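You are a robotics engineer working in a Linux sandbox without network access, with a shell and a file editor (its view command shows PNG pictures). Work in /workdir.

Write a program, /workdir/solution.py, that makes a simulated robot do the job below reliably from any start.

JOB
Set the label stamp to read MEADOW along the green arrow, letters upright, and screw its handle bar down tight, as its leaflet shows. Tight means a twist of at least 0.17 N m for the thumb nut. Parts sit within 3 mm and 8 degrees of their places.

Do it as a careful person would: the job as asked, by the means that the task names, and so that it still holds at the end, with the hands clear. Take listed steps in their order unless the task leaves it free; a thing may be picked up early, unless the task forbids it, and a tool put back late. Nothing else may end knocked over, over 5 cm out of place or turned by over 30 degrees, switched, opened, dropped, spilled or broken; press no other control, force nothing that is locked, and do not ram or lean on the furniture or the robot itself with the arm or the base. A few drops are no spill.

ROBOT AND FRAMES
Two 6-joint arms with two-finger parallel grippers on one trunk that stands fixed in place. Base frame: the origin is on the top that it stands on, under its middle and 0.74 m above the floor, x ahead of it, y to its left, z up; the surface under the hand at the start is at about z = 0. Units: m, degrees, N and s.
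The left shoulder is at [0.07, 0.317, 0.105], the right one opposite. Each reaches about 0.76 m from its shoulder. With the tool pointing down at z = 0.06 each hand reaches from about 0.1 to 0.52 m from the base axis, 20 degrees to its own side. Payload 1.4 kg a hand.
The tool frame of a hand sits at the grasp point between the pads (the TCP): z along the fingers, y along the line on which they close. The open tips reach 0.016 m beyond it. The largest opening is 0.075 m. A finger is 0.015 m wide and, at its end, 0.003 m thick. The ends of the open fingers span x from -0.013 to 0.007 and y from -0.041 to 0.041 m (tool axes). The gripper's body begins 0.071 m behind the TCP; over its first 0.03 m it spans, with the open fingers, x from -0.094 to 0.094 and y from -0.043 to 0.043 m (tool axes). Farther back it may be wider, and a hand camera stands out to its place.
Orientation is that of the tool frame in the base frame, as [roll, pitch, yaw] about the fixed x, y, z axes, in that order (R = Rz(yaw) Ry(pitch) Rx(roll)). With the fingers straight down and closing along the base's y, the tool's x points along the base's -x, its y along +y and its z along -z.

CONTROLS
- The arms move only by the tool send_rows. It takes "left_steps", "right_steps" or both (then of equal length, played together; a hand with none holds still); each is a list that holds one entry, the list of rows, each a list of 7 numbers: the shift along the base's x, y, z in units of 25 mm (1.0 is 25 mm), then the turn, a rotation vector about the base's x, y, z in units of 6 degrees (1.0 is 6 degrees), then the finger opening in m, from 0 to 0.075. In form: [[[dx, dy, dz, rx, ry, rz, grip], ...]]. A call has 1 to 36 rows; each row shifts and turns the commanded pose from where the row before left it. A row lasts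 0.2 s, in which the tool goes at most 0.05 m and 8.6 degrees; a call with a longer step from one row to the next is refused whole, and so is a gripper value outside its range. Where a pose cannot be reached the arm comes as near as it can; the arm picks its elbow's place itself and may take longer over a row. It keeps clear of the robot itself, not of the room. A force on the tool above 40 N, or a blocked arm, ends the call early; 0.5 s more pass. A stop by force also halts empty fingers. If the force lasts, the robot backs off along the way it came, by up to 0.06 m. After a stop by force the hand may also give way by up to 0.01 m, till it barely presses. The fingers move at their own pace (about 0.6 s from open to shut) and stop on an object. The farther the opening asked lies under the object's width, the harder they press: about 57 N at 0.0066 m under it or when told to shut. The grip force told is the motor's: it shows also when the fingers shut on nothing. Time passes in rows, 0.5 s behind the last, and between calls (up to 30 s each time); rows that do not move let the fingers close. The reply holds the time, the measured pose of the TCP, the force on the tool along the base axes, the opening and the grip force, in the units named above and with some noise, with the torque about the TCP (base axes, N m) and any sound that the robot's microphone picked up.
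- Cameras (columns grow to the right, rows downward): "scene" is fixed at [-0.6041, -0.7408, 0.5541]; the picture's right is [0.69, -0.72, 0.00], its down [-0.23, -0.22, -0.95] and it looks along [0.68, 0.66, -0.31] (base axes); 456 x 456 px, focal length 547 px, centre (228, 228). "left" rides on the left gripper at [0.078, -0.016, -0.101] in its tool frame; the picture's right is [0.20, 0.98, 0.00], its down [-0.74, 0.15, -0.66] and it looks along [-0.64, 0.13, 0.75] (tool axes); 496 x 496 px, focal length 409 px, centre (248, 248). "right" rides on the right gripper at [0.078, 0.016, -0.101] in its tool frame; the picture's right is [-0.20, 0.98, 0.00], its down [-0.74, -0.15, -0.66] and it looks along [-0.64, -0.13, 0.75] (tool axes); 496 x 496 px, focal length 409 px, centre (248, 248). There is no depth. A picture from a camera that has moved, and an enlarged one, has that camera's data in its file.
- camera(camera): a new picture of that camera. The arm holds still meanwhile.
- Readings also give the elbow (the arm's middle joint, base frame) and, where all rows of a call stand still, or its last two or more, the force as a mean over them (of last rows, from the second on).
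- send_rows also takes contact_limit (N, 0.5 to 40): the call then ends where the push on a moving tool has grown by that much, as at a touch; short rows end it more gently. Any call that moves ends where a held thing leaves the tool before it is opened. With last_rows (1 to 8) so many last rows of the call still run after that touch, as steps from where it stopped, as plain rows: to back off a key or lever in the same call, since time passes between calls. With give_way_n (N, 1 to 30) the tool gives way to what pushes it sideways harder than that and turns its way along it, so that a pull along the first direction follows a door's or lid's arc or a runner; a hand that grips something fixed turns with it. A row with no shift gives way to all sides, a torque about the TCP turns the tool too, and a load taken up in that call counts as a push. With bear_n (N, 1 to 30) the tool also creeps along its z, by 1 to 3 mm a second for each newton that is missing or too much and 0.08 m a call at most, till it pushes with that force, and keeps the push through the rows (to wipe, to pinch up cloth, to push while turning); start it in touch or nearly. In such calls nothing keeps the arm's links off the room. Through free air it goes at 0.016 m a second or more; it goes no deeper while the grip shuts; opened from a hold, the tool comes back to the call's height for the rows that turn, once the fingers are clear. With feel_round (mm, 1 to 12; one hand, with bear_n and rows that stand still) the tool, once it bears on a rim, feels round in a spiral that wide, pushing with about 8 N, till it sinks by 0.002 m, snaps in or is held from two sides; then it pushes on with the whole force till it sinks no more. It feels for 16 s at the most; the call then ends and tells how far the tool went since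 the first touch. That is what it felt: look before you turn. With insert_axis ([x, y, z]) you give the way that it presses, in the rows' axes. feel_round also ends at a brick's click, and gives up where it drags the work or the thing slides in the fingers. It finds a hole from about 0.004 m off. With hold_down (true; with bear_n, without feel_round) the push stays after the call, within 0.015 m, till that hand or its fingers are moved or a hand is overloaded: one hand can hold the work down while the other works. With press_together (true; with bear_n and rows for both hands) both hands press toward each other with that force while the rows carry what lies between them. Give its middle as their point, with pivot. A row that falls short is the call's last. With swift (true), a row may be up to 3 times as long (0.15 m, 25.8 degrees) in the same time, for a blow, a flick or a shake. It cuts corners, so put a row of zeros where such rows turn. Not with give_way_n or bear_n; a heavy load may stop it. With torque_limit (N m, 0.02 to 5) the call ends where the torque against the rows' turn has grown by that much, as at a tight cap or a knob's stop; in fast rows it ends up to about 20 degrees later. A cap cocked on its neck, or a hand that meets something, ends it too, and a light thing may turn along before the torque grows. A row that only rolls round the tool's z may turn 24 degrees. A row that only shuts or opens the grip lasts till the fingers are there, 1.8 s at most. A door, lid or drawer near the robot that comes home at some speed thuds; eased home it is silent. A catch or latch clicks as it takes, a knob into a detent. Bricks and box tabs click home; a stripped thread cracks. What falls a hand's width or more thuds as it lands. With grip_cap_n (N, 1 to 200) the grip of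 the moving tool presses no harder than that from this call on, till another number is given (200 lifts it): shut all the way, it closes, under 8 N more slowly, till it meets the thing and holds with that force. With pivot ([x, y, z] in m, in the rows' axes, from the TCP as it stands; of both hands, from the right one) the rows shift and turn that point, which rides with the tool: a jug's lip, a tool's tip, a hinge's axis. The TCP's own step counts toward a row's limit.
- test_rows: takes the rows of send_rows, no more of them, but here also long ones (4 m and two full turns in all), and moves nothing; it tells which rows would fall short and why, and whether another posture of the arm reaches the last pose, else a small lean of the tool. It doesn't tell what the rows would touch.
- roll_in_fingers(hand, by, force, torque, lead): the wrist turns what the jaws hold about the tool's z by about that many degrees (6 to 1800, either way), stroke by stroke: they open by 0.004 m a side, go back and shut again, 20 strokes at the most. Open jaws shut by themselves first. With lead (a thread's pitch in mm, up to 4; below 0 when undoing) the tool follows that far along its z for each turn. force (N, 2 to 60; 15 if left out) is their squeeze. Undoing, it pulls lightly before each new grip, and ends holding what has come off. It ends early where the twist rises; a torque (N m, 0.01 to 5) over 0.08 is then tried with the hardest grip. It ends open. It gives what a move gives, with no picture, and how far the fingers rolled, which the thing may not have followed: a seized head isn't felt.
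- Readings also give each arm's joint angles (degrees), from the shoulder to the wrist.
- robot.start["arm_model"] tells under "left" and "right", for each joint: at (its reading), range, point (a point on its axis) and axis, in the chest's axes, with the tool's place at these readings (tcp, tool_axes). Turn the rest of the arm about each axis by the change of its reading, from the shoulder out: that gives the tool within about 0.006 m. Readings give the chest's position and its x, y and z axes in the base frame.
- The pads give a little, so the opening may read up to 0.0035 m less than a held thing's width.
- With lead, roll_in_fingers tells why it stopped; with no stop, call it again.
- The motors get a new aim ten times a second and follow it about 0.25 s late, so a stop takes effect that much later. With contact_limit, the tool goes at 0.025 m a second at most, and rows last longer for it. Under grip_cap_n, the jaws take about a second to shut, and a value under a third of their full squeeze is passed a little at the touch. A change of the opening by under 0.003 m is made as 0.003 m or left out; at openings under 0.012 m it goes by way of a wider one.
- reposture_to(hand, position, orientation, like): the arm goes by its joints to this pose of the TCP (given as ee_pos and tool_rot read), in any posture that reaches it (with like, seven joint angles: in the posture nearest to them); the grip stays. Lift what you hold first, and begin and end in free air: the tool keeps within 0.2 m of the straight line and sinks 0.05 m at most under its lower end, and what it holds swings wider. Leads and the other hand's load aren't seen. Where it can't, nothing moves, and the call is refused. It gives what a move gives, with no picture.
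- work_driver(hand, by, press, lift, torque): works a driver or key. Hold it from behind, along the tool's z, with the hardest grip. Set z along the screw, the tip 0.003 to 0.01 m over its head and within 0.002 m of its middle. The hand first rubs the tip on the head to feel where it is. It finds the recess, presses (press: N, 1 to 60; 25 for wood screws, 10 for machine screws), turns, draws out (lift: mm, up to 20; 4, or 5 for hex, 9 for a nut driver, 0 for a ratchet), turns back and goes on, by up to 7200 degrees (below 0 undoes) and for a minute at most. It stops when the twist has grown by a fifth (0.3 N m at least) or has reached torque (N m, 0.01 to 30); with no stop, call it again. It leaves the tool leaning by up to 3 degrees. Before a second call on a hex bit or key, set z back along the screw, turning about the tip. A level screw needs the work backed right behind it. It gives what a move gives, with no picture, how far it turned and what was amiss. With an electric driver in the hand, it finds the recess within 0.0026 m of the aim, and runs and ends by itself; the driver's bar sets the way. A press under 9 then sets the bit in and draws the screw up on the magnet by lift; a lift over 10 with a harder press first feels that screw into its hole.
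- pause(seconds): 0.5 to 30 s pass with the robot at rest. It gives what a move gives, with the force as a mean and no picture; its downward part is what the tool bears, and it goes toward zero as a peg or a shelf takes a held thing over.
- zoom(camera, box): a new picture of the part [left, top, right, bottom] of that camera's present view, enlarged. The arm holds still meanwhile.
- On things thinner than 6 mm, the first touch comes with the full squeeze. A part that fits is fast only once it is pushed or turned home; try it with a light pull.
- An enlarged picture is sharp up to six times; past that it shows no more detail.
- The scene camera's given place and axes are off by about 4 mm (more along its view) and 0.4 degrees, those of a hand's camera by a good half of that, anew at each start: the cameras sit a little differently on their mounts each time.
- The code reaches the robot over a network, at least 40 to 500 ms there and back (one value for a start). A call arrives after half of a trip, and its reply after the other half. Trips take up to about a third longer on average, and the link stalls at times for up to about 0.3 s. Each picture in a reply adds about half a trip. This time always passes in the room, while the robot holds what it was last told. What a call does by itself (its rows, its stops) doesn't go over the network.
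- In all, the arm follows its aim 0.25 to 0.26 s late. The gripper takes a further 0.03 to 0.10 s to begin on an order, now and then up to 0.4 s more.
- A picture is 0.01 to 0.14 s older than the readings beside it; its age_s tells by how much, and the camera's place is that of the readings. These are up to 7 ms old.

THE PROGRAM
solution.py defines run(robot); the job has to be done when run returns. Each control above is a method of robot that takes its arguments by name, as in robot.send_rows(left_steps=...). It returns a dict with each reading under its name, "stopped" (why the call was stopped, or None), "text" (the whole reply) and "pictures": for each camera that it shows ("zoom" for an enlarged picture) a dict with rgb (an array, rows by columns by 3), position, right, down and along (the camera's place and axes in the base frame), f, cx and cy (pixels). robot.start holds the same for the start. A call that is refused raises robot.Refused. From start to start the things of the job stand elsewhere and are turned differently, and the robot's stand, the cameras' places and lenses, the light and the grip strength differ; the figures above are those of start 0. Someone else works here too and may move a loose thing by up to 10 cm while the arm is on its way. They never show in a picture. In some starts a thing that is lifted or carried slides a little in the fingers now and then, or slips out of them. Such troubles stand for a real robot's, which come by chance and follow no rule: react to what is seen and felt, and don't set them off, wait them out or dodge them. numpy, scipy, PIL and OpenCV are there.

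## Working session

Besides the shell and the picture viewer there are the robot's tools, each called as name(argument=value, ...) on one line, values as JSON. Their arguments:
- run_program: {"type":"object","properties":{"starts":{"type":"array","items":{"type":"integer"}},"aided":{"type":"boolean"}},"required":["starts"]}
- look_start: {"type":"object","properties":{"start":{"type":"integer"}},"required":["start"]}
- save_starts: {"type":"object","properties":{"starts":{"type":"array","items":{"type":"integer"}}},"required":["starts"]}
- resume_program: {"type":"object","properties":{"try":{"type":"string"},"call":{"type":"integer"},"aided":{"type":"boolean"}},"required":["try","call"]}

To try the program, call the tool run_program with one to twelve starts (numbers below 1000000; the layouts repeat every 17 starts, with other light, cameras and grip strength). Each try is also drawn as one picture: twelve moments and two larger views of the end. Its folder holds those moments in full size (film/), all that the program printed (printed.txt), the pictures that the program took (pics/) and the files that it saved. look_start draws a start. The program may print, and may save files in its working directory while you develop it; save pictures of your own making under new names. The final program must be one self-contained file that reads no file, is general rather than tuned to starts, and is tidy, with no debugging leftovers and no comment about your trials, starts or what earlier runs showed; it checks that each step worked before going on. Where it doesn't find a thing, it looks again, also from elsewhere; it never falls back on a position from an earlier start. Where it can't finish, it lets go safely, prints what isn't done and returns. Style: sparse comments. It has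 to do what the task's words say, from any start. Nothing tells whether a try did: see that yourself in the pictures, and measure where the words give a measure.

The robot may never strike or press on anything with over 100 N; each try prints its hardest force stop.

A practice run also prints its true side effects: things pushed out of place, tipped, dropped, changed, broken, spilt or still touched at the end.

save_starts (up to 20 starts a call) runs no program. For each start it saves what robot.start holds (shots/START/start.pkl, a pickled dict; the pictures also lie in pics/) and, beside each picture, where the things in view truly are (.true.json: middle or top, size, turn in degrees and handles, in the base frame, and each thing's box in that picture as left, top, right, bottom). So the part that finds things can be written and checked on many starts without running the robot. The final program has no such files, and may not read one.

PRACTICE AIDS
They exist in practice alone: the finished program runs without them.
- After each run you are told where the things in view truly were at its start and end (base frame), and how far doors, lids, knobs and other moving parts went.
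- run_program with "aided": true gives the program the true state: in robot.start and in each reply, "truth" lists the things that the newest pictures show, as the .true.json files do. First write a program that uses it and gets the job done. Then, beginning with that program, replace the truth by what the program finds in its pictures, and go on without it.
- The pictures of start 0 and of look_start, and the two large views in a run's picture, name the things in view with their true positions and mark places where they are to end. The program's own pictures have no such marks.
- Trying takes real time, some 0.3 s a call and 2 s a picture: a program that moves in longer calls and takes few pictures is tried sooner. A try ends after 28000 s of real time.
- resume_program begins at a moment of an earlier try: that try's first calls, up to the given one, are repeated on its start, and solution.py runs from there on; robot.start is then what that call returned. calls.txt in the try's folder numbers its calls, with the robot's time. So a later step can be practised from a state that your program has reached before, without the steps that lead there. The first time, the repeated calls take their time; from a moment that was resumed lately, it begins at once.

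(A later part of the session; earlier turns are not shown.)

```bash
cd /workdir; cat src/6_find.py
```

```text
# ---------------------------------------------------------------- searching the table

CELL = 0.004
TABLE = np.stack(np.meshgrid(np.arange(-0.1, 0.9, CELL), np.arange(-0.8, 0.8, CELL), [0.0], indexing="ij"), -1)[:, :, 0]
PLACES = TABLE[::5, ::5].reshape(-1, 3) + 0.015 * EZ
LOOKOUTS = np.array([[base, shoulder, elbow, -5, yaw, roll] for base in range(-90, 91, 15)
                     for shoulder, elbow in ((-25, 25), (-12, 10), (0, -2), (20, -28), (35, -45))
                     for yaw, roll in ((0, 0), (-10, 55), (10, -55), (-8, 105), (8, -105))], float)

# Large things from above: rectangles in mm, painted in turn with how much table, wood and other colours speak for them.
PATTERNS = {
    "frame": [((-140, 140, -62, 62), (0.7, 0, -0.7)), ((-114, 114, -36, 36), (-1, 0, 1))],
    "holder": [((-100, 100, -80, 80), (0, -1, 0)), ((-78, 78, -58, 58), (-1, 1, 0))],
    "bar": [((-122, 122, -36, 36), (0.1, -0.5, 0)), ((-100, 100, -14, 14), (-0.5, 1, 0))],
    "leaflet": [((-250, 250, -30, 0), (1, 0, 0)), ((-250, 250, 0, 50), (2, 0, 0)), ((-210, 210, 0, 50), (-1.5, 0, 0.5))],
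}


class Snapshot:
    """A wide picture sorted by colour, with the camera's cast taken off by the table's hue."""

    def __init__(self, view, mask):
        r, g, b = np.moveaxis(np.log(view.img + 6), 2, 0)
        self.view, self.mask, self.hue = view, mask, 0.87 * (r - b) + 1j * (g - (r + b) / 2)
        table = (np.abs(self.hue.imag - 0.23) < 0.13) & (np.abs(self.hue.real) < 0.4) & (mask > 0)
        if table.mean() > 0.05:
            self.hue += HUES["table"] - np.median(self.hue.real[table]) - 1j * np.median(self.hue.imag[table])
        table = np.abs(self.hue - HUES["table"]) < 0.08
        wood = (np.abs(np.angle(self.hue / HUES["wood"])) < 0.5) & (np.abs(np.abs(self.hue) - 0.38) < 0.22)
        self.classes = np.float32(np.dstack([table, wood, ~table & ~wood, mask]) * mask[..., None])

    def shows_table(self, P):
        """Whether a fair part of these points in the camera show the table; at the leaflet's drawings they do not."""
        uv = self.view.project(P)
        near = self.view.sample(uv[None], self.classes)[0][self.view.inside(uv)].sum(0)
        return near[0] > 0.25 * near[3]

    def from_above(self, camera, height, steepest=0.33):
        """The shares of table, wood, other colours and all that is seen, on the level plane at this height."""
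        P = carry(inv(camera), TABLE + height * EZ)
        uv = self.view.project(P)
        seen = (P[..., 2] > 0.02) & self.view.inside(uv) & (camera[2, 3] - height > steepest * norm(P))
        return self.view.sample(np.clip(uv, -1, 1e4), self.classes) * seen[..., None]

    def blobs(self, camera, hue):
        """Points in the camera where a patch of this hue has about the size of a small part."""
        share = self.hue / hue
        like = (np.abs(share) > 0.55) & (np.abs(np.angle(share)) < (0.24 if hue.real > 0 else 0.45))
        like = cv2.morphologyEx(np.uint8(like) * self.mask, cv2.MORPH_CLOSE, np.ones((7, 7)))
        _, _, stats, centres = cv2.connectedComponentsWithStats(like)
        for i in np.argsort(-stats[1:, 4]) + 1:
            ray = self.view.ray(centres[i])
            P = ray * (camera[2, 3] - 0.02) / max(-camera[2, :3] @ ray, 0.01)
            if norm(P) < 0.56 and 130 < stats[i, 4] * (P[2] / self.view.f / MM) ** 2 < 2000:
                yield P


def match(top, pattern, step, turns=180):
    """The best few places of a pattern in a view from above, as (score, pose)."""
    half = int(np.hypot(*np.abs(pattern[0][0])[1:3]) * MM / CELL) + 8
    padded = np.pad(np.float32(top[..., :3]), ((half, half), (half, half), (0, 0)))
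    u, scores = np.arange(-half, half + 1) * CELL / MM, []
    for yaw in range(0, turns, step):
        kernel, w = np.zeros((len(u), len(u), 3), np.float32), (u[:, None] + 1j * u) * np.exp(-1j * yaw * DEG)
        for (x0, x1, y0, y1), weights in pattern:
            kernel[(x0 <= w.real) & (w.real < x1) & (y0 <= w.imag) & (w.imag < y1)] = weights
        scores.append(cv2.matchTemplate(padded, kernel, cv2.TM_CCORR) / kernel.max(2).sum())
    best, yaw = np.max(scores, 0), np.argmax(scores, 0) * step
    for _ in range(3):
        at = np.unravel_index(best.argmax(), best.shape)
        yield best[at], pose(rz(yaw[at]), TABLE[at])
        best[norm(TABLE - TABLE[at]) < 0.06] = 0


class Finder(Bench):
    LOOSE = np.diag([0.02] * 3 + [12 * DEG] * 3) ** 2

    def __init__(self, robot):
        super().__init__(robot)
        self.album, self.chart, self.blind, self.surveyed = [], np.zeros((*TABLE.shape[:2], 4)), True, False
        view = View(robot.start["pictures"]["scene"])
        self.widen_rim(Snapshot(view, np.ones(view.rgb.shape[:2], np.uint8)).from_above(view.told, 0, 0.2))

    def widen_rim(self, top):
        table = cv2.morphologyEx(np.uint8(top[..., 0] > 0.5), cv2.MORPH_OPEN, np.ones((7, 7)))
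        points = np.vstack([self.rim, TABLE[table > 0]])
        self.rim = points[ConvexHull(points[:, :2]).vertices]

    def open_part(self, arm, view, things=()):
        """The pixels that neither the gripper nor one of these things covers."""
        mask = np.ones(view.rgb.shape[:2], np.uint8)
        bodies = [carry(inv(arm.mount), solid.points) for solid in gripper_solids(arm.width)]
        bodies += [carry(inv(arm.camera()) @ t.pose, solid.points) for t in things for solid in t.shape.solids]
        for P in bodies:
            if P[:, 2].min() > 0.005:
                cv2.fillConvexPoly(mask, cv2.convexHull(np.int32(view.project(P))), 0)
        return cv2.erode(mask, np.ones((9, 9)))

    def coverage(self, camera, view, mask):
        """How well a small part would show at each place."""
        P = carry(inv(camera), PLACES)
        uv, distance = view.project(P), norm(P)
        u, v = np.int32(np.clip(uv, 0, view.size - 1)).T
        steep = np.clip((camera[2, 3] / distance - 0.42) / 0.2, 0, 1)
        return mask[v, u] * view.inside(uv, 25) * steep * np.clip((0.56 - distance) / 0.15, 0, 1)

    def go_and_look(self, weight, used, arms=None):
        """Takes the arm and posture that show most of the weighted places."""
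        ground, choices = self.ground(), []
        for arm in arms or self.arms:
            mask = cv2.erode(self.open_part(arm, arm.view), np.ones((31, 31)))
            poses, points = np.array([arm.tool(q) for q in LOOKOUTS]), self.swept(arm)
            free = (ground.room(poses, points, 20) > 0.03) & (ground.overhang(poses, points) == 0)
            for i in np.flatnonzero(free & (LOOKOUTS[:, 1] <= (0 if self.blind else 90))):
                way = np.abs(LOOKOUTS[i] - arm.q) @ [1, 1, 1, 0, 0, 0.4] + 150 * (arm is not self.active)
                gain = weight @ self.coverage(poses[i] @ arm.mount, arm.view, mask) / (200 + way)
                choices.append((gain * ((arm, i) not in used), arm, i))
        _, arm, i = max(choices, key=lambda choice: choice[0])
        used.add((arm, i))
        self.use(arm)
        arm.opening = arm.WIDE
        self.travel(arm, arm.tool(LOOKOUTS[i]))
        return arm

    def identify(self, arm, thing, views, groups, reach):
        """Tries groups of poses in turn and gives the first fit that is good in spite of its look-alikes, or None."""
        def best(starts, reaches):
            fits = [Fit(views, thing.shape, X, X, self.LOOSE, reaches) for X in starts]
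            return max(fits, key=lambda fit: fit.share if fit.share < 0.78 else 1 + (fit.share - 0.7) * fit.count)

        for poses in groups:
            starts = slide(views[0], thing.shape, inv(arm.camera()) @ poses, reach)
            if starts and starts[0][0] > 0.2:
                fit = best([X for _, X in starts[:5]], (reach // 7, reach // 10, 6, 4, 3, 2, 2))
                if fit.share > 0.45:
                    fit = best([fit.X @ twin for twin in TWINS[thing.kind]], (reach // 8, 6, 4, 3, 2, 2))
                if fit.share > 0.78 and fit.count > 0.45 * thing.shape.visible(fit.X)[:, 9].sum():
                    return fit
        return None

    def likely(self, arm, shot, thing, surround):
        """Whether the thing may lie amid these points: in reach, and on the table unless it fell onto something."""
        centre = surround.mean(0)
        fell = thing.last is not None and any(norm(t.centre - centre) < t.radius for t in self.standing(self.leaflet))
        near = centre[0] > -0.1 and min(norm(centre - a.chain.base) for a in self.arms) < 0.68
        return near and (fell or shot.shows_table(carry(inv(arm.camera()), surround)))

    def spot_small(self, arm, shot, thing, zooms):
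        camera = arm.camera()
        for P in shot.blobs(camera, thing.hue):
            centre = carry(camera, P)
            if not self.likely(arm, shot, thing, centre + ring(0.03, 0, n=24)):
                continue
            if arm.tuned and any(norm(t.centre - centre) < 0.018 for t in self.standing(thing) if t.hue):
                continue
            key = next((key for key in zooms if norm(key - P) < 0.008), tuple(P))
            zooms[key] = zooms.get(key) or self.close_up(arm, shot.view, P, 0.035)
            self.screen(arm, [zooms[key]], thing, centre)
            groups = []
            for rest in thing.rests():
                head = carry(rest, [0, 0, thing.points[:, 2].max() - 0.007])
                at = camera[:3, 3] + (centre - camera[:3, 3]) * (camera[2, 3] - head[2]) / (camera[2, 3] - centre[2])
                turns = (0,) if thing.kind == "nut" and abs(rest[2, 2]) > 0.5 else range(0, 360, 15)
                groups.append([pose(rz(a), at) @ shift(*-head) @ rest for a in turns])
            lying = groups[1] + groups[5] if thing.kind == "nut" else sum(groups[1:], [])
            fit = self.identify(arm, thing, [zooms[key]], [groups[0], lying], 120)
            same = [t for t in self.standing() if t.hue == thing.hue and not t.carrier]
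            if fit and not any(self.recognise(arm, t, fit) for t in same) and self.adopt(arm, thing, fit):
                return

    def recognise(self, arm, thing, fit):
        """Whether the fit shows this known thing. A nut's spin cannot be seen, so it is taken over."""
        if thing.kind == "nut":
            D = inv(fit.X) @ inv(arm.camera()) @ thing.pose
            fit.spin(bearing(D[:3, 0]))
        return self.learn(arm, thing, fit, 30)

    def spot_large(self, arm, shot, thing):
        """Gives where the thing seems to lie if too little of it shows to be sure."""
        camera, lead = arm.camera(), None
        top = {"frame": PLATE_TOP, "holder": 18, "bar": BAR_THICK}[thing.kind] * MM
        for lift in (0, 0.04) if thing is self.bar and thing.last is not None else (0,):
            for score, X in match(shot.from_above(camera, top + lift), PATTERNS[thing.kind], 4):
                (x0, x1, y0, y1), _ = PATTERNS[thing.kind][0]
                surround = carry(X, corners(np.linspace(x0, x1, 12), (y0, y1), (top / MM,)) * MM)
                if score < 0.3 or not self.likely(arm, shot, thing, surround):
                    continue
                self.screen(arm, [shot.view], thing, X[:3, 3])
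                groups = [[shift(z=lift) @ X @ pose(rz(a + b)) @ rest for a in (-5, -2.5, 0, 2.5, 5) for b in (0, 180)]
                          for rest in thing.rests()[:1 if thing.last is None else 2]]
                fit = self.identify(arm, thing, [shot.view], groups, 42)
                if fit and self.adopt(arm, thing, fit):
                    return None
                lead = X[:3, 3] if lead is None and score > 0.4 else lead
        return lead

    def update_chart(self):
        """Lays the pictures so far on the table, by what is now known of the arms, and seeks the leaflet's foot."""
        self.chart[:] = 0
        for arm, q, shot in self.album:
            if arm.tuned:
                self.chart += shot.from_above(arm.tool(q) @ arm.mount, 0)
        arm, q, shot = self.album[-1]
        if arm.tuned:
            self.widen_rim(shot.from_above(arm.camera(), 0, 0.5))
        score, X = next(match(self.chart / np.maximum(self.chart[..., 3:], 1), PATTERNS["leaflet"], 3, 360))
        if score > 0.6:
            self.leaflet.put(X, 5 * MM, 2)
        self.blind &= not self.leaflet.known and len(self.album) < 14

    def look_round(self, arm):
        """Looks for all that is missing in a new picture. Gives how well each place showed, and leads to follow."""
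        view, zooms = arm.see(), {}
        shot = Snapshot(view, self.open_part(arm, view))
        loose = [t for t in self.things if not t.carrier and t is not self.leaflet]
        for thing in loose:
            if thing.known and (arm.tuned or thing.radius > 0.05):
                if view.inside(view.project(carry(inv(arm.camera()), thing.centre)), 20):
                    self.sight(arm, thing, [view])
        for thing in loose:
            if thing.hue and not (thing.known and arm.tuned):
                self.spot_small(arm, shot, thing, zooms)
        leads = [self.spot_large(arm, shot, thing) for thing in loose if not thing.hue and not thing.known]
        if not self.surveyed:
            self.album.append((arm, arm.q, shot))
            self.update_chart()
        mask = cv2.erode(self.open_part(arm, view, self.standing(self.leaflet)), np.ones((21, 21)))
        return self.coverage(arm.camera(), view, mask), [lead for lead in leads if lead is not None]

    def around(self, point, radius):
        return np.exp(-0.5 * (norm((PLACES - point)[:, :2]) / radius) ** 2)

    def find(self, needed, wanted=()):
        """Looks from one place after another, first where a missing thing last was."""
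        r = np.min([norm(PLACES - arm.chain.base) for arm in self.arms], axis=0)
        reachable = (r > 0.06) * np.clip((0.66 - r) / 0.1, 0, 1) * np.clip(PLACES[:, 0] / 0.1 + 0.2, 0.03, 1)
        unseen, extra, used = np.ones(len(PLACES)), np.zeros(len(PLACES)), set()
        for count in range(45):
            missing = [t for t in (*needed, *(wanted if count < 18 else ())) if not t.known]
            if not missing:
                return
            weight = sum(np.exp(-(PLACES[:, 1] / 0.6) ** 4) if t.last is None else
                         0.01 + self.around(t.last, 0.07) + 0.1 * self.around(t.last, 0.2) for t in missing) / len(missing)
            try:
                arm = self.go_and_look(reachable * weight * unseen + extra, used) if count else self.active
            except Setback:
                continue
            shown, leads = self.look_round(arm)
            unseen *= 1 - 0.85 * shown
            extra = 3 * self.around(leads[0], 0.06) if leads and not extra.any() else 0 * extra
        if not all(t.known for t in needed):
            raise Setback("cannot find the " + ", the ".join(t.name for t in needed if not t.known))

    def survey(self):
        for arm in self.arms:
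            for base in (0, -25, 25, -50):
                if arm.find_mount():
                    break
                self.travel(arm, arm.tool(self.TUCKED + [base * arm.side, 0, 0, 0, 0, 0]))
        self.find([self.frame, *self.parts], [self.holder, self.leaflet])
        for arm in sorted(self.arms, key=lambda arm: arm is not self.active):
            used = set()
            for place in (-0.08, 0.08, 0):
                self.go_and_look(self.around(carry(self.frame.pose, place * EX), 0.06), used, [arm])
                self.look_round(arm)
        self.surveyed, self.blind = True, False

    def bare(self, points):
        """Whether the table was seen bare all round these points."""
        table = cv2.blur(np.float32(self.chart[..., 0] > 0.4 * self.chart[..., 3]), (15, 15))
        return table[tuple(np.int32((points - TABLE[0, 0])[:, :2] / CELL).T)] > 0.8
```

```bash
cd /workdir; cat src/1_vision.py src/2_models.py
```

```text
# ---------------------------------------------------------------- fitting shapes to pictures

ANY, BRIGHT, GREEN = np.zeros(3), np.ones(3) / 3 ** 0.5, np.array([-0.85, 0.1, -0.5])


class Solid:
    """A convex body, from points in mm."""

    def __init__(self, *points):
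        self.points = np.vstack(points) * MM
        self.planes = np.unique(ConvexHull(self.points).equations.round(7), axis=0)

    def outside(self, point):
        return (self.planes @ np.r_[point, 1]).max() > 0

    def hides(self, eye, P, grow):
        n, d = self.planes[:, :3], self.planes[:, 3] - grow
        b = (P - eye) @ n.T
        b[np.abs(b) < 1e-12] = 1e-12
        t = -(n @ eye + d) / b
        enter, leave = np.where(b < 0, t, -np.inf).max(1), np.where(b > 0, t, np.inf).min(1)
        return (enter < leave) & (enter < 1) & (leave > 0)


class Shape:
    """Edges, in mm. A row holds point, tangent, the colour of the left side, weight, face normal and rounding."""

    def __init__(self, *solids):
        self.rows, self.solids, self.riders = np.zeros((0, 14)), list(solids), {}

    def add(self, P, t, colour=ANY, weight=1.0, facing=(0, 0, 0), radius=0.0):
        for r in (radius, -radius) if radius else (0,):
            rest = np.tile(np.r_[colour, weight, facing, r * MM], (len(P), 1))
            self.rows = np.vstack([self.rows, np.c_[P * MM, np.broadcast_to(t, P.shape), rest]])

    def line(self, a, b, step, trim=0.8, **look):
        a, b = np.array(a, float), np.array(b, float)
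        size = norm(b - a)
        trim = min(trim, size / 3)
        n = max(1, round((size - 2 * trim) / step))
        t = (b - a) / size
        self.add(a + np.outer(trim + (np.arange(n) + 0.5) / n * (size - 2 * trim), t), t, **look)

    def loop(self, points, step, **look):
        for a, b in zip(points, np.roll(points, -1, 0)):
            self.line(a, b, step, **look)

    def circle(self, r, z, x=0.0, n=32, **look):
        P = ring(r, z, x, n)
        self.add(P, np.cross(EZ, P - [x, 0, z]) / r, **look)

    def box(self, x, y, low, high, r, step, **look):
        """A box with rounded edges, of which only the outline shows reliably."""
        core = corners((r - x, x - r), (r - y, y - r), (low + r, high - r))
        out = np.sign(core - core.mean(0))
        for i, j in ((i, i + bit) for i in range(8) for bit in (1, 2, 4) if not i & bit):
            self.line(core[i], core[j], step, radius=r, facing=(out[i] + out[j]) / 8 ** 0.5, **look)
        self.solids.append(Solid(*[core + r * out * np.maximum(e, 0.4) for e in np.eye(3)]))

    def outline(self, eye):
        """The rows moved out to where their rounding is grazed; those that face away get no weight."""
        rows = self.rows.copy()
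        t, facing, r, sight = rows[:, 3:6], rows[:, 10:13], rows[:, 13:14], eye - rows[:, :3]
        sight /= norm(sight)[:, None]
        side = np.cross(t, sight)
        steep = norm(side)
        side /= steep[:, None] + 1e-9
        k = np.clip(r / (norm(eye - rows[:, :3]) * steep + 1e-9)[:, None], -1, 1)
        out = side * np.sqrt(1 - k * k) + k * np.cross(side, t)
        rows[:, :3] += r * out
        shown = np.where(r[:, 0], (np.sign(r) * out * facing).sum(1) > 0.62, (sight * facing).sum(1) > 0.25)
        rows[:, 9] *= (shown | ~facing.any(1)) & (steep > 0.2)
        return rows

    def visible(self, X, blockers=()):
        """The rows seen with the shape at X in the camera; blockers are (solid, its pose in the camera, margin)."""
        eye = inv(X)[:3, 3]
        rows = self.outline(eye)
        rows = rows[rows[:, 9] > 0]
        for solid in self.solids:
            rows = rows[~solid.hides(eye, rows[:, :3], -0.25 * MM)]
        riders = [(solid, X @ place, 0.7 * MM) for shape, place in self.riders.items() for solid in shape.solids]
        for solid, Y, margin in (*riders, *blockers):
            Z = inv(Y)
            rows = rows[~solid.hides(Z[:3, 3], carry(Z @ X, rows[:, :3]), margin)]
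        return rows


class View:
    def __init__(self, picture):
        self.rgb = np.asarray(picture["rgb"])
        self.f, self.c = picture["f"], np.array([picture["cx"], picture["cy"]]) - 0.5
        self.size = np.array(self.rgb.shape[1::-1])
        u, _, v = np.linalg.svd(np.array([picture["right"], picture["down"], picture["along"]], float).T)
        self.told = pose(u @ v, picture["position"])
        self.img = cv2.GaussianBlur(self.rgb.astype(np.float32), (0, 0), 0.7)
        self.gain = np.clip(110 / np.median(self.img.max(2)), 0.8, 2.0)
        self.blockers = []

    def project(self, P):
        return self.c + self.f * P[..., :2] / np.maximum(P[..., 2:], 1e-4)

    def ray(self, uv):
        d = np.r_[(uv - self.c) / self.f, 1]
        return d / norm(d)

    def inside(self, uv, border=0):
        return ((uv > border) & (uv < self.size - 1 - border)).all(-1)

    def sample(self, uv, img=None):
        img = self.img if img is None else img
        return cv2.remap(img, np.float32(uv), None, cv2.INTER_LINEAR, borderMode=cv2.BORDER_REPLICATE)

    def edges(self, shape, X):
        rows = shape.visible(X, self.blockers)
        P = carry(X, rows[:, :3])
        uv = self.project(P)
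        t = self.project(P + rows[:, 3:6] @ X[:3, :3].T * 1e-4) - uv
        t /= norm(t)[:, None] + 1e-12
        ok = self.inside(uv, 3) & (P[:, 2] > 0.02)
        return rows[ok], uv[ok], np.c_[t[ok, 1], -t[ok, 0]]

    def measure(self, rows, uv, n, reach):
        """How far along its normal each edge lies in the picture, and how clear it is."""
        line = uv[:, None] + np.arange(-reach - 2, reach + 3)[:, None] * n[:, None]
        t = 1.3 * (n[:, ::-1] * [1, -1])[:, None]
        profile = (self.sample(line) + self.sample(line + t) + self.sample(line - t)) / 3 * self.gain
        ahead, behind = profile[:, 2:], profile[:, :-2]
        g = (ahead - behind) / np.sqrt((ahead + behind).mean(2, keepdims=True) / 200 + 0.15)
        colour, tint = rows[:, None, 6:9], g - g.mean(2, keepdims=True)
        g = np.where(colour.any(2), (g * colour).sum(2), np.sqrt((g ** 2).sum(2) + 2 * (tint ** 2).sum(2)))
        s = np.arange(-reach, reach + 1)
        a, b, c = g[:, :-2], g[:, 1:-1], g[:, 2:]
        merit = ((b >= a) & (b > c) & (b > 8)) * np.sqrt(np.abs(b)) * np.exp(-0.5 * (s / (0.7 * reach)) ** 2)
        i, k = np.arange(len(g)), merit.argmax(1)
        a, b, c, found = a[i, k], b[i, k], c[i, k], merit[i, k] > 0
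        return found * (s[k] + 0.5 * (c - a) / np.maximum(2 * b - a - c, 1e-3)), found * np.clip(b / 30, 0, 1)


class Fit:
    """The pose X in the camera at which a shape best matches the edges, given a prior pose and its covariance."""

    def __init__(self, views, shape, X, prior, spread, reaches=(6, 4, 3, 2, 2)):
        self.X, self.share, self.count, hold = X, 0.0, 0, np.linalg.inv(spread)
        for reach in reaches:
            found = []
            for view in views:
                rows, uv, n = view.edges(shape, self.X)
                if len(rows):
                    offset, clear = view.measure(rows, uv, n, reach)
                    found.append((view, rows, uv + offset[:, None] * n, n, clear))
            self.count = sum(f[1][:, 9].sum() for f in found)
            if self.count < 12:
                self.share = 0.0
                return
            for scale in (0.5, 0.35, 0.25):
                self.weigh(found, scale * reach + 0.2)
                self.X = nudge(self.X, np.linalg.solve(self.info + hold, self.pull - hold @ gap(prior, self.X)))
        self.weigh(found, 0.7)

    def weigh(self, found, scale):
        self.info, self.pull, votes = np.zeros((6, 6)), np.zeros(6), []
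        for view, rows, target, n, clear in found:
            P = carry(self.X, rows[:, :3])
            e = ((target - view.project(P)) * n).sum(1)
            zoom = view.f / P[:, 2]
            d = np.c_[n, -(n * P[:, :2]).sum(1) / P[:, 2]] * zoom[:, None] @ self.X[:3, :3]
            J = np.c_[d, np.cross(rows[:, :3], d)]
            noise = np.hypot(0.3, 0.15 * MM * zoom)
            # Neighbouring edges err alike, so all of them count as only a few.
            w = clear * rows[:, 9] / (1 + (e / (scale + noise - 0.3)) ** 2) ** 2 / noise ** 2 * 16 / max(self.count, 60)
            self.info += (J.T * w) @ J
            self.pull += J.T @ (w * e)
            votes.append([(clear > 0.3) & (np.abs(e) < 0.6 + 1.5 * noise), rows[:, 9], rows[:, 6:9].any(1)])
        met, weight, printed = np.hstack(votes)
        self.share = met @ weight / self.count
        if printed.sum() > 34:
            self.share = min(self.share, 0.1 + np.average(met, weights=weight * printed))

    def spin(self, angle):
        A = np.kron(np.eye(2), rz(angle))
        self.X, self.info, self.pull = self.X @ pose(rz(angle)), A.T @ self.info @ A, A.T @ self.pull


def slide(view, shape, poses, reach):
    """Swings each pose across the picture to where its edges match best. Gives (score, pose), the best first."""
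    reach = int(min(reach, 150))
    step = max(1, round(reach / 14))
    blur = cv2.GaussianBlur(view.img, (0, 0), 0.8 * step)
    gx, gy = (cv2.Sobel(blur, -1, *order) * view.gain * max(step, 1.5) / 4 for order in ((1, 0), (0, 1)))
    s = np.arange(-(reach // step), reach // step + 1) * step
    grid = np.stack(np.meshgrid(s, s), -1).reshape(-1, 2)
    results = []
    for X in poses:
        rows, uv, n = view.edges(shape, X)
        if len(rows) < 12:
            continue
        pick = np.linspace(0, len(rows) - 1, min(len(rows), 160)).astype(int)
        rows, uv, n = rows[pick], uv[pick], np.float32(n[pick])
        at = uv[:, None] + grid
        g = view.sample(at, gx) * n[:, :1, None] + view.sample(at, gy) * n[:, 1:, None]
        colour = rows[:, None, 6:9]
        g = np.where(colour.any(2), (g * colour).sum(2), norm(g)) * view.inside(at)
        score = rows[:, 9] @ np.tanh(g / 45) / (rows[:, 9].sum() + 4)
        swing = np.cross(view.ray(uv.mean(0)), view.ray(uv.mean(0) + grid[score.argmax()]))
        results.append((score.max(), pose(rot(swing)) @ X))
    return sorted(results, key=lambda r: -r[0])


# ---------------------------------------------------------------- the parts, in mm

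WORD = "MEADOW"
PLATE_TOP, POCKET_PITCH, STUD_X, COLLAR_TOP, STUD_TOP = 28.0, 22.0, 85.0, 17.3, 43.25
SHANK, BLOCK_TOP, BAR_THICK, NUT_TOP = 17.05, 34.0, 12.0, 14.0
TIP = 16 * MM * EZ

# A hue is a complex number: red against blue, and green against both; 0 is grey.
HUES = {"M": 0.81 - 0.37j, "E": 0.9 + 0.42j, "A": -0.77 + 0.01j, "D": 0.92 + 0.1j, "O": -0.06 + 0.55j,
        "W": -0.23 - 0.43j, "brass": 1.12 + 0.4j, "wood": 0.3 + 0.045j, "table": 0.165j}

# Moves that leave a thing looking much the same.
TWINS = {"block": [pose(rz(a)) for a in range(0, 360, 90)], "nut": [shift(), about(9.15 * MM * EZ, rx(180))],
         "frame": [pose(rz(a), k * POCKET_PITCH * MM * EX) for a in (0, 180) for k in (-1, 0, 1)],
         "bar": [shift()], "holder": [shift()]}

# How much smaller a letter is on the front face, and its outlines on the top face with the ink to their left.
GLYPHS = {
    "M": (0.94, [[-6.1, -3.5, -3.75, -3.5, -3.9, 5.85, -1.05, -3.5, 0.9, -3.5, 3.75, 5.8, 3.6, -3.5, 5.95, -3.5,
                  5.95, 8.35, 2.55, 8.35, -0.05, -0.15, -2.7, 8.35, -6.1, 8.35]]),
    "E": (0.79, [[-5.45, -4.55, 5.95, -4.55, 5.95, -2.45, -2.6, -2.45, -2.6, 1.5, 4.95, 1.5, 4.95, 3.6, -2.6, 3.6,
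                  -2.6, 7.35, 5.55, 7.35, 5.55, 9.5, -5.45, 9.5]]),
    "A": (0.85, [[-6.85, -4.4, -3.9, -4.4, -2.65, -0.9, 2.45, -0.9, 3.65, -4.4, 6.6, -4.4, 1.6, 9.3, -1.85, 9.3],
                 [-2.0, 1.3, -0.1, 6.9, 1.75, 1.3]]),
    "D": (0.84, [[-5.95, -4.4, 0.55, -4.4, 3.3, -3.65, 5.6, -1.2, 6.45, 2.55, 5.6, 6.3, 3.2, 8.6, 0.05, 9.35, -5.95, 9.3],
                 [-3.0, -2.1, -3.0, 7.05, 0.25, 7.0, 2.55, 5.8, 3.5, 2.55, 2.5, -0.85, 0.4, -2.1]]),
    "O": (0.87, [[6.45, 2.35, 6.05, 5.05, 4.75, 7.25, 2.6, 8.6, 0, 9.0, -2.7, 8.6, -4.85, 7.3, -6.15, 5.1, -6.5, 2.35,
                  -6.05, -0.35, -4.75, -2.5, -2.6, -3.8, 0, -4.15, 2.55, -3.75, 4.65, -2.45, 6.0, -0.3],
                 [3.65, 2.4, 3.2, 0, 1.95, -1.5, 0, -2.0, -2.0, -1.5, -3.3, 0, -3.75, 2.4, -3.35, 4.8, -2.05, 6.35,
                  0, 6.85, 2.0, 6.35, 3.25, 4.75]]),
    "W": (0.95, [[-4.5, -2.75, -1.85, -2.75, -0.05, 5.2, 1.7, -2.75, 4.4, -2.75, 7.1, 7.65, 4.75, 7.65, 3.05, -0.5,
                  1.3, 7.65, -1.3, 7.65, -3.1, -0.5, -4.85, 7.65, -7.2, 7.65]]),
}


def block_shape(letter):
    s = Shape(Solid(corners((-8.07, 8.07), (-8.07, 8.07), (3, SHANK)), rect(-6.8, 6.8, -6.8, 6.8, 0)))
    s.box(10, 12, SHANK, BLOCK_TOP, 0.75, 2)
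    s.loop(rect(-8.07, 8.07, -8.07, 8.07, 3), 2, weight=0.5)
    for x, y, _ in rect(-8.07, 8.07, -8.07, 8.07, 0):
        s.line((x, y, 3), (x, y, SHANK), 2)
    ink, bold = (-BRIGHT, -0.07) if letter == "E" else (BRIGHT, 0.07)
    smaller, outlines = GLYPHS[letter]
    for outline in outlines:
        u, v = np.reshape(outline, (-1, 2)).T
        s.loop(np.c_[u, v, 0 * u + BLOCK_TOP], 2, colour=ink, facing=EZ)
        s.loop(np.c_[u * smaller - 0.1, 0 * u - 12, 25.2 + (v - 2.35) * smaller], 2, colour=ink, facing=-EY)
    s.loop(rect(-6.88 - bold, 6.88 + bold, -9.22 - bold, -7.22 + bold, BLOCK_TOP), 1.2, colour=ink, facing=EZ)
    return s


def nut_shape():
    s = Shape(Solid(ring(12.1, 4.3, n=32), ring(12.1, NUT_TOP, n=32)), Solid(ring(7.55, 0, n=32), ring(7.55, 4.3, n=32)))
    s.circle(12, NUT_TOP, n=48)
    s.circle(12.25, 4.35, n=48, weight=0.6)
    s.circle(7.55, 0, n=24)
    s.circle(3.3, NUT_TOP, n=24, facing=EZ)
    s.circle(3.3, 0, n=24, facing=-EZ)
    s.line((0, 0, 4.3), (0, 0, NUT_TOP), 1.5, radius=12.3, weight=0.6)
    s.line((0, 0, 0), (0, 0, 4.3), 1.5, radius=7.55)
    return s


def bar_shape():
    s = Shape(Solid(corners((-100, 100), (-14, 14), (0, BAR_THICK))), Solid(ring(10.8, BAR_THICK), ring(8, 34)),
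              Solid(ring(9, 34, n=24), ring(14.8, 42, n=24), ring(14.8, 56, n=24), ring(8, 63.8, n=24)))
    s.loop(rect(-100, 100, -13.97, 13.97, BAR_THICK - 0.15), 4, facing=EZ)
    s.loop(rect(-100, 100, -13.97, 13.97, 0.2), 4)
    for x, y, _ in rect(-100, 100, -13.97, 13.97, 0):
        s.line((x, y, 0), (x, y, BAR_THICK), 3)
    for x in (-STUD_X, STUD_X):
        s.circle(4.75, BAR_THICK - 0.1, x, 16, weight=0.5, facing=EZ)
        s.circle(3.5, BAR_THICK - 1.2, x, 16, colour=-BRIGHT, facing=EZ)
    s.circle(10.85, BAR_THICK, n=24)
    s.line((0, 0, 43), (0, 0, 55), 2, radius=14.8)
    s.line((0, 0, 23), (0, 0, 29), 2, radius=8.3)
    return s


def frame_shape():
    studs = [Solid(ring(r, 0, x), ring(r, z, x)) for x in (-STUD_X, STUD_X) for r, z in ((7, COLLAR_TOP), (3, STUD_TOP))]
    s = Shape(Solid(corners((-112, 112), (-34, 34), (-PLATE_TOP, -2))),
              Solid(corners((-132, 132), (-12, 12), (-PLATE_TOP, -20))), *studs)
    s.loop(rect(-100, 100, -22.1, 22.1, 0), 4, colour=BRIGHT, facing=EZ)
    for i in range(len(WORD)):
        x = (i - 2.5) * POCKET_PITCH
        inner, outer = rect(x - 8.27, x + 8.27, -8.27, 8.27, -1.33), rect(x - 9.5, x + 9.5, -9.5, 9.5, 0)
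        for k in range(4):
            a, b = inner[k - 1], inner[k]
            chamfer = (np.cross(EZ, b - a) / norm(b - a) + 0.6 * EZ) / 1.17
            s.line(a, b, 3, trim=2, colour=-BRIGHT, weight=0.4 if k % 2 else 1.0, facing=chamfer)
            s.line(outer[k - 1], outer[k], 4, trim=2, weight=0.3 if k % 2 else 0.6, facing=EZ)
    s.loop([(56.05, -21.15, 0), (65.1, -16.75, 0), (56.05, -12.35, 0)], 1.5, colour=GREEN, facing=EZ)
    s.line((-64, -17.73, 0), (54, -17.73, 0), 5, colour=GREEN, facing=EZ)
    s.line((54, -15.71, 0), (-64, -15.71, 0), 5, colour=GREEN, facing=EZ)
    for x in (-STUD_X, STUD_X):
        s.line((x, 0, 0), (x, 0, COLLAR_TOP), 3, radius=7)
        s.line((x, 0, COLLAR_TOP), (x, 0, STUD_TOP - 1), 3, radius=3)
        s.circle(7, COLLAR_TOP, x, 20, weight=0.5)
        s.circle(7, 0, x, 20, weight=0.5)
        s.circle(2, STUD_TOP, x, 8, weight=0.5)
    return s


def holder_shape():
    s = Shape(Solid(corners((-78, 78), (-58, 58), (0, 18))))
    s.loop(rect(-78, 78, -58, 58, 18), 5, facing=EZ)
    s.loop(rect(-78, 78, -58, 58, 0), 5)
    return s


def leaflet_shape():
    """The origin lies in the middle of the sheet's foot; it leans back along y."""
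    return Shape(*[Solid(corners((-212, 212), (y, 193), (0, 2 * y + 15))) for y in range(0, 132, 8)])


def fingers_shape(opening):
    s = Shape()
    profile = ((2.15, 15), (4.94, 0), (6.51, -10), (10.32, -20), (18.81, -40))
    for side in (-1, 1):
        y = opening / MM / 2
        for (y0, z0), (y1, z1) in zip(profile, profile[1:]):
            s.line((7.29, side * (y + y0), z0), (7.29, side * (y + y1), z1), 1.5, trim=0.3)
        s.line((-5.7, side * (y - 0.58), 13), (-35.45, side * (y + 0.91), -20), 1.5)
        s.line((5, side * y, 16), (-3, side * y, 16), 1.5)
        s.line((6.29, side * (y + 0.6), 16), (6.29, side * (y + 2), 16), 0.3, trim=0, weight=2)
    return s


def gripper_solids(opening):
    y = opening / MM / 2
    finger = np.r_[corners((-5, 7.3), (y, y + 2), (16,)), corners((-94, 7.3), (y, y + 25), (-62,))]
    return [Solid(finger), Solid(finger * [1, -1, 1]), Solid(corners((-94, 12), (-60, 60), (-95, -62)))]


def gripper_points(opening, camera):
    """Points on the fingers and points on the rest of the hand, in the tool's frame."""
    y, fingers = opening / MM / 2, []
    for z in (16, 10, 4, -4, -14, -26, -40, -55):
        thick = np.interp(-z, (-16, 10, 55), (2, 6.5, 23))
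        back = np.interp(-z, (-16, 0, 62), (-6, -20, -90))
        for x in np.linspace(back, 7.3, int((7.3 - back) / 10) + 2):
            fingers += [(x, side * (y + t), z) for side in (-1, 1) for t in (0, thick)]
    half = max(43, y + 23)
    body = np.r_[corners(np.linspace(-94, 10, 6), np.linspace(-half, half, 6), (-62,)),
                 corners((-94, -42, 10), (-half, 0, half), (-95,)), ring(35, -140, -44, 8), ring(60, -200, -44, 12),
                 corners((-14, 14), (-14, 14), (-18, 8)) + camera / MM, np.linspace((10, 0, -105), camera / MM, 4)]
    return np.array(fingers) * MM, body * MM
```

```bash
cd /workdir; cat dev/hooks.py dev/truth.py dev/x6.py build.sh dev/off.py /tmp/sub.py
```

```text
# ======== dev hooks
import pickle, time, traceback
np.set_printoptions(linewidth=200, suppress=True, precision=2)
LOG=[]; NPIC=[0]; RB=[None]
def slim(r):
    r=dict(r); r.pop('arm_model',None)
    if r.get('pictures'): r['pictures']={k:{**p,'rgb':cv2.imencode('.png',np.asarray(p['rgb']))[1]} for k,p in r['pictures'].items()}
    return r
class Proxy:
    def __init__(s,r): s._r=r; s.start=r.start; s.Refused=r.Refused; s.n=0; s.t=0; s.truth=r.start.get('truth'); s.last=r.start; RB[0]=s
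    def __getattr__(s,name):
        f=getattr(s._r,name)
        def call(**k):
            r=f(**k); s.n+=1; s.t=r.get('t',s.t); s.last=r
            if r.get('pictures'): NPIC[0]+=1; s.truth=r.get('truth')
            LOG.append(('call',s.n,name,k,slim(r)))
            if r.get('stopped'): say('STOPPED',name,r['stopped'])
            if name=='send_rows' and 'out of reach' in r['text']: say('SHORT',[l for l in r['text'].split('\n') if 'out of reach' in l])
            if name=='send_rows' and ('sound' in r['text'] or 'heard' in r['text']): say('SOUND',[l for l in r['text'].split('\n') if 'sound' in l or 'heard' in l])
            return r
        return call
TRACE=[]
def say(*a): TRACE.append(' '.join(map(str,(f'[{RB[0].n} {RB[0].t:.0f}s]',*a))))
def print(*a): say('PRINT',*a)
import builtins
def dump(): pickle.dump((RB[0].start,LOG),open('log.pkl','wb')); open('trace.txt','w').write('\n'.join(TRACE)+'\n')
def g6(d): return np.r_[d[:3]/MM,d[3:]/DEG]
def draw(v,items,s=2):
    im=cv2.resize(v.rgb[...,::-1],None,fx=s,fy=s,interpolation=cv2.INTER_CUBIC)
    for sh,X in items:
        rows,uv,n=v.edges(sh,X)
        if not len(rows): continue
        d,st=v.measure(rows,uv,n,2)
        for u,a,b in zip(uv,d,st):
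            col=(0,255,0) if b>.3 and abs(a)<.6 else (0,255,255) if b>.3 and abs(a)<1.2 else (0,0,255)
            cv2.circle(im,tuple(np.int32(((u+.5)*s-.5)*16)),20,col,-1,cv2.LINE_AA,4)
    return im
_fit=Fit.__init__
def _f(s,views,shape,*a,**k): s.views,s.shape=views,shape; _fit(s,views,shape,*a,**k); FITS.append(s); del FITS[:-12]
FITS=[]; Fit.__init__=_f
def snap(fit,tag): cv2.imwrite(f'd{RB[0].n:04d}_{tag}.jpg'.replace(' ',''),draw(fit.views[-1],[(fit.shape,fit.X)],1.5),[cv2.IMWRITE_JPEG_QUALITY,75])
VERB=1
def wrap_(cls,name,after=None,before=None):
    if not hasattr(cls,name): return
    f=getattr(cls,name)
    def g(s,*a,**k):
        st=before(s,*a,**k) if before else None
        try: r=f(s,*a,**k)
        except Setback:
            if name=='check_hold' and FITS: say('holdfail',[round(x.share,2) for x in FITS[-6:]]); snap(max(FITS[-6:],key=lambda x:x.share),'hold_FAIL')
            raise
        if after: after(s,r,st,*a,**k)
        return r
    setattr(cls,name,g)
def _lb(s,arm,thing,fit,*a):
    X,H=s.belief.expect(arm,thing); return g6(gap(X,fit.X))
def _la(s,r,st,arm,thing,fit,*a):
    LOG.append(('learn',RB[0].n,arm.hand,thing.name,s.things.index(thing),arm.q.copy(),arm.slack.copy(),fit.X,getattr(fit,'info',None),fit.share,r,arm.mount,thing.pose if thing.known else None,arm.width))
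    say('see',arm.hand[0],thing.name,'ok' if r else 'FAIL',f'{fit.share:.2f} n{fit.count:.0f}',st.round(1)); snap(fit,thing.name.replace(' ','')+('' if r else '_FAIL'))
wrap_(Bench,'learn',_la,_lb)
def _ha(s,r,st,arm,*a):
    f=[f for f in FITS if np.allclose(arm.mount@f.X,arm.hold)][-1]
    LOG.append(('hold',RB[0].n,arm.hand,arm.load.name,f.X,f.share,arm.width,arm.mount))
    D=arm.hold@inv(st); say('hold',arm.load.name,f'{f.share:.2f} w{arm.width/MM:.1f}',((carry(arm.hold,arm.load.middle)-carry(st,arm.load.middle))/MM).round(1),(unrot(D[:3,:3])/DEG).round(1)); snap(f,'hold')
wrap_(Bench,'check_hold',_ha,lambda s,arm,*a:arm.hold.copy())
wrap_(Arm,'settle',lambda s,r,st,T,p,w,above=0,**k:say('settle',RB[0].n-st[0],'moves',st[1].round(1),'->',g6(s.miss(T,p,s.q)).round(1)),lambda s,T,p,*a,**k:(RB[0].n,g6(s.miss(T,p,s.q))))
def _fa(s,r,st,path,*a,**k): LOG.append(('follow',RB[0].n,s.hand,st,np.array(path[-1]),s.q.copy(),a,k,s.lag.copy()))
wrap_(Arm,'follow',_fa,lambda s,*a,**k:s.q.copy())
wrap_(Job,'push',lambda s,r,st,arm,*a,**k:say('push z',round(r/MM,1),'calls',RB[0].n-st,RB[0].last.get(arm.hand+'_contact_force')),lambda s,*a,**k:RB[0].n)
def _pa(s,r,st,thing,*a,**k):
    arm,k,goal,stop=r; T=thing.pose@GRASPS[thing.kind].poses[k]
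    say('PLAN',thing.name,arm.hand,'at',thing.centre.round(3),'up',thing.pose[2,:3].round(1),'head',round(bearing(-T[:3,0])),'lean',round(np.degrees(np.arcsin(-T[2,0]))),'goal' if stop is None else ('stop',stop[:2,3].round(2),stop[2,:3].round(1)),f'{time.time()-st:.1f}s')
wrap_(Handler,'plan',_pa,lambda *a,**k:time.time())
_sb=Setback.__init__
def _s(s,*a): _sb(s,*a); say('SETBACK',*a)
Setback.__init__=_s
def _ia(s,r,st,dq): LOG.append(('inch',RB[0].n,s.hand,st,dq,s.q-st,s.trim.copy()))
wrap_(Arm,'inch',_ia,lambda s,*a,**k:s.q.copy())

def _sa(s,r,st,arm,thing,views,*a):
    F=[f for f in FITS[-3:] if f.views is views and f.shape is thing.shape]
    if not r and F:
        f=max(F,key=lambda f:f.share); say('sightfail',arm.hand[0],thing.name,f'{f.share:.2f} n{f.count:.0f}'); snap(f,thing.name+'_NOSIGHT')
wrap_(Bench,'sight',_sa)
wrap_(Job,'sits',lambda s,r,st,arm,thing,place,*a:say('SITS',thing.name,r,g6(gap(place,thing.seat)).round(1) if r else (s.belief.x[thing.part][:3]/MM).round(1)))
wrap_(Job,'see_nut',lambda s,r,st,arm,nut:say('NUT',(nut.seat[:3,3]/MM).round(1)))
wrap_(Arm,'barred',lambda s,r,st,path:r and say('barred',s.hand,len(path),r[:8],np.round(path[-1]),RB[0].last['text'].split('(')[-1][:70]))
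def _ida(s,r,st,arm,thing,views,*a):
    if r is None and FITS and FITS[-1].views is views:
        f=max([f for f in FITS if f.views is views],key=lambda f:f.share); say('noid',thing.name,f'{f.share:.2f} n{f.count:.0f}')
        if f.share>.55: snap(f,thing.name+'_NOID')
wrap_(Finder,'identify',_ida)
wrap_(Bench,'adopt',lambda s,r,st,arm,thing,fit:say('ADOPT',thing.name,r,*((thing.centre.round(3),thing.pose[2,:3].round(2),round(bearing(thing.pose[:3,0]))) if r else ())))
wrap_(Finder,'go_and_look',lambda s,r,st,*a:say('lookout',r.hand,r.q.round()))
wrap_(Job,'tighten',lambda s,r,st,arm,path:say('tighten',round(r,2),'turned',round(st[0]-arm.q[5],1),'w',arm.width,[e[4][arm.hand+'_wrist_torque'][2] for e in LOG[st[1]:] if e[0]=='call']),lambda s,arm,path:(arm.q[5],len(LOG)))
wrap_(Job,'circle',lambda s,r,st,nut:say('circle',r[0].hand,len(r[1])*4,'lean',round(np.degrees(np.arccos(-r[1][0][2,2])))))
wrap_(Job,'attempt',None,lambda s,action,*a:say('STEP',action.__name__,*[getattr(x,'name',getattr(x,'hand','')) for x in a]))
def _ma(s,r,st): LOG.append(('mount',s.hand,s.mount)); say('mount',s.hand,r,round(FITS[-1].share,2),g6(gap(st,s.mount)).round(1))
wrap_(Arm,'find_mount',_ma,lambda s:s.mount)
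def from_truth(job,T):
    by=lambda n:[t for t in T if t['name']==n]
    P=lambda t,z=0:pose(rz(t['yaw']),[*t['centre'][:2],z])
    job.frame.put(P(by('stamp frame')[0],PLATE_TOP*MM),3*MM,1)
    job.holder.put(P(by('letter holder')[0]),3*MM,1)
    job.leaflet.put(P(by('stamp leaflet')[0])@shift(y=-.0965),3*MM,1)
    job.bar.put(P(by('handle bar')[0]),3*MM,1)
    for b,t in zip(job.blocks,by('letter block')): b.put(P(t),3*MM,1)
    for b,t in zip(job.nuts,by('thumb nut')): b.put(P(t),3*MM,1)
def calib(job):
    for arm in job.arms:
        m=arm.mount; say('mount',arm.find_mount(),g6(gap(m,arm.mount)))
    for arm in job.arms[::-1]:
        job.use(arm)
        az=bearing(job.frame.centre-arm.chain.base); d=norm((job.frame.centre-arm.chain.base)[:2])
        for da,roll,sh in ((0,0,15),(12,-45,20),(-12,45,20)):
            q=np.array([az+da,sh,-10,-15,0,roll*0.0+(-da*3)]); job.travel(arm,arm.tool(q))
            v=arm.see()
            for t in (job.frame,*job.parts):
                uv=v.project(carry(inv(arm.camera()),t.centre))
                if v.inside(uv,30) and uv[1]<260: job.sight(arm,t,[v] if t.radius>.05 else [job.close_up(arm,v,carry(inv(arm.camera()),t.centre),.06)])
        say(arm.hand,job.belief.x[arm.part][:18])
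def run(robot):
    robot=Proxy(robot); t0=time.time()
    try:
        job=Job(robot); job.work()
        say('leaflet',job.leaflet.known and (job.leaflet.pose[:2,3].round(3),round(bearing(job.leaflet.pose[:3,0]))),'holder',job.holder.known)
    except Exception: say('CRASH',traceback.format_exc())
    dump()
    builtins.print(f'calls {robot.n} pics {NPIC[0]} real {time.time()-t0:.0f}s')
    for l in [l for l in TRACE if 'PRINT' in l or 'CRASH' in l][-4:]: builtins.print(l[-300:])
#!/bin/bash
cd /workdir; if [ -z "$1" ]; then cat src/[0-9]_*.py > solution.py; else cat src/[0-9]_*.py dev/hooks.py dev/truth.py dev/$1.py > solution.py; fi; python3 -m py_compile solution.py && wc -l solution.py
import pickle,time,glob,sys
for f in sorted(glob.glob('/workdir/src/[0-9]_*.py')): exec(open(f).read())
exec('def draw'+open('/workdir/dev/hooks.py').read().split('def draw')[1].split('_fit=')[0])
sys.path.insert(0,'/workdir')
from mont import mont
np.set_printoptions(linewidth=220,suppress=True,precision=2)
def g6(d): return np.r_[d[:3]/MM,d[3:]/DEG]
def load(run):
    st,L=pickle.load(open(f'{run}/log.pkl','rb')); return st,L,{e[1]:e for e in L if e[0]=='call'}
def pic(call):
    p=list(call[4]['pictures'].values())[0]; return {**p,'rgb':cv2.imdecode(p['rgb'],1)}
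def readq(K,r,h): return K.ik(pose(Rotation.from_euler('xyz',r[h+'_tool_rot'],degrees=True).as_matrix(),r[h+'_ee_pos']))
def plot(panels,out='p.png',cols=3,size=420):
    """panels: (title,[(x,y,style)],xlim,ylim)"""
    ims=[]; COL={'b':(200,60,0),'r':(0,0,220),'g':(0,150,0),'k':(0,0,0),'m':(200,0,200),'c':(200,180,0)}
    for p in panels:
        t,S=p[:2]; ax=np.concatenate([np.ravel(s[0]) for s in S]); ay=np.concatenate([np.ravel(s[1]) for s in S])
        xl=p[2] if len(p)>2 and p[2] else (ax.min(),ax.max()+1e-9); yl=p[3] if len(p)>3 else (ay.min(),ay.max()+1e-9)
        im=np.full((size,size,3),255,np.uint8)
        f=lambda x,y:(int(30+(x-xl[0])/(xl[1]-xl[0])*(size-40)),int(size-20-(y-yl[0])/(yl[1]-yl[0])*(size-40)))
        for k,l in enumerate((xl,yl)):
            st=10**np.floor(np.log10((l[1]-l[0])/2.5)); st*=[1,2,5][int((l[1]-l[0])/st>9)+int((l[1]-l[0])/st>18)]
            for v in np.arange(np.ceil(l[0]/st)*st,l[1],st):
                a,b=(f(v,yl[0]),f(v,yl[1])) if k==0 else (f(xl[0],v),f(xl[1],v))
                cv2.line(im,a,b,(215,)*3); cv2.putText(im,f'{round(v,6):g}',(a[0]-8,size-5) if k==0 else (0,a[1]+4),0,.35,(0,0,0))
        for x,y,s in S:
            P=[f(a,b) for a,b in zip(x,y)]
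            if '-' in s: cv2.polylines(im,[np.int32(P)],False,COL[s[0]],1,cv2.LINE_AA)
            if '.' in s:
                for q in P: cv2.circle(im,q,2,COL[s[0]],-1)
        cv2.putText(im,str(t),(35,14),0,.5,(0,0,0)); ims.append(im)
    while len(ims)%cols: ims.append(ims[0]*0+255)
    cv2.imwrite(out,np.vstack([np.hstack(ims[i:i+cols]) for i in range(0,len(ims),cols)]))
def sub(f,a,b,n=1):
    p=f if '/' in f else '/workdir/src/'+f
    s=open(p).read(); assert s.count(a)>=1,(f,a); open(p,'w').write(s.replace(a,b) if n==0 else s.replace(a,b,n))
```

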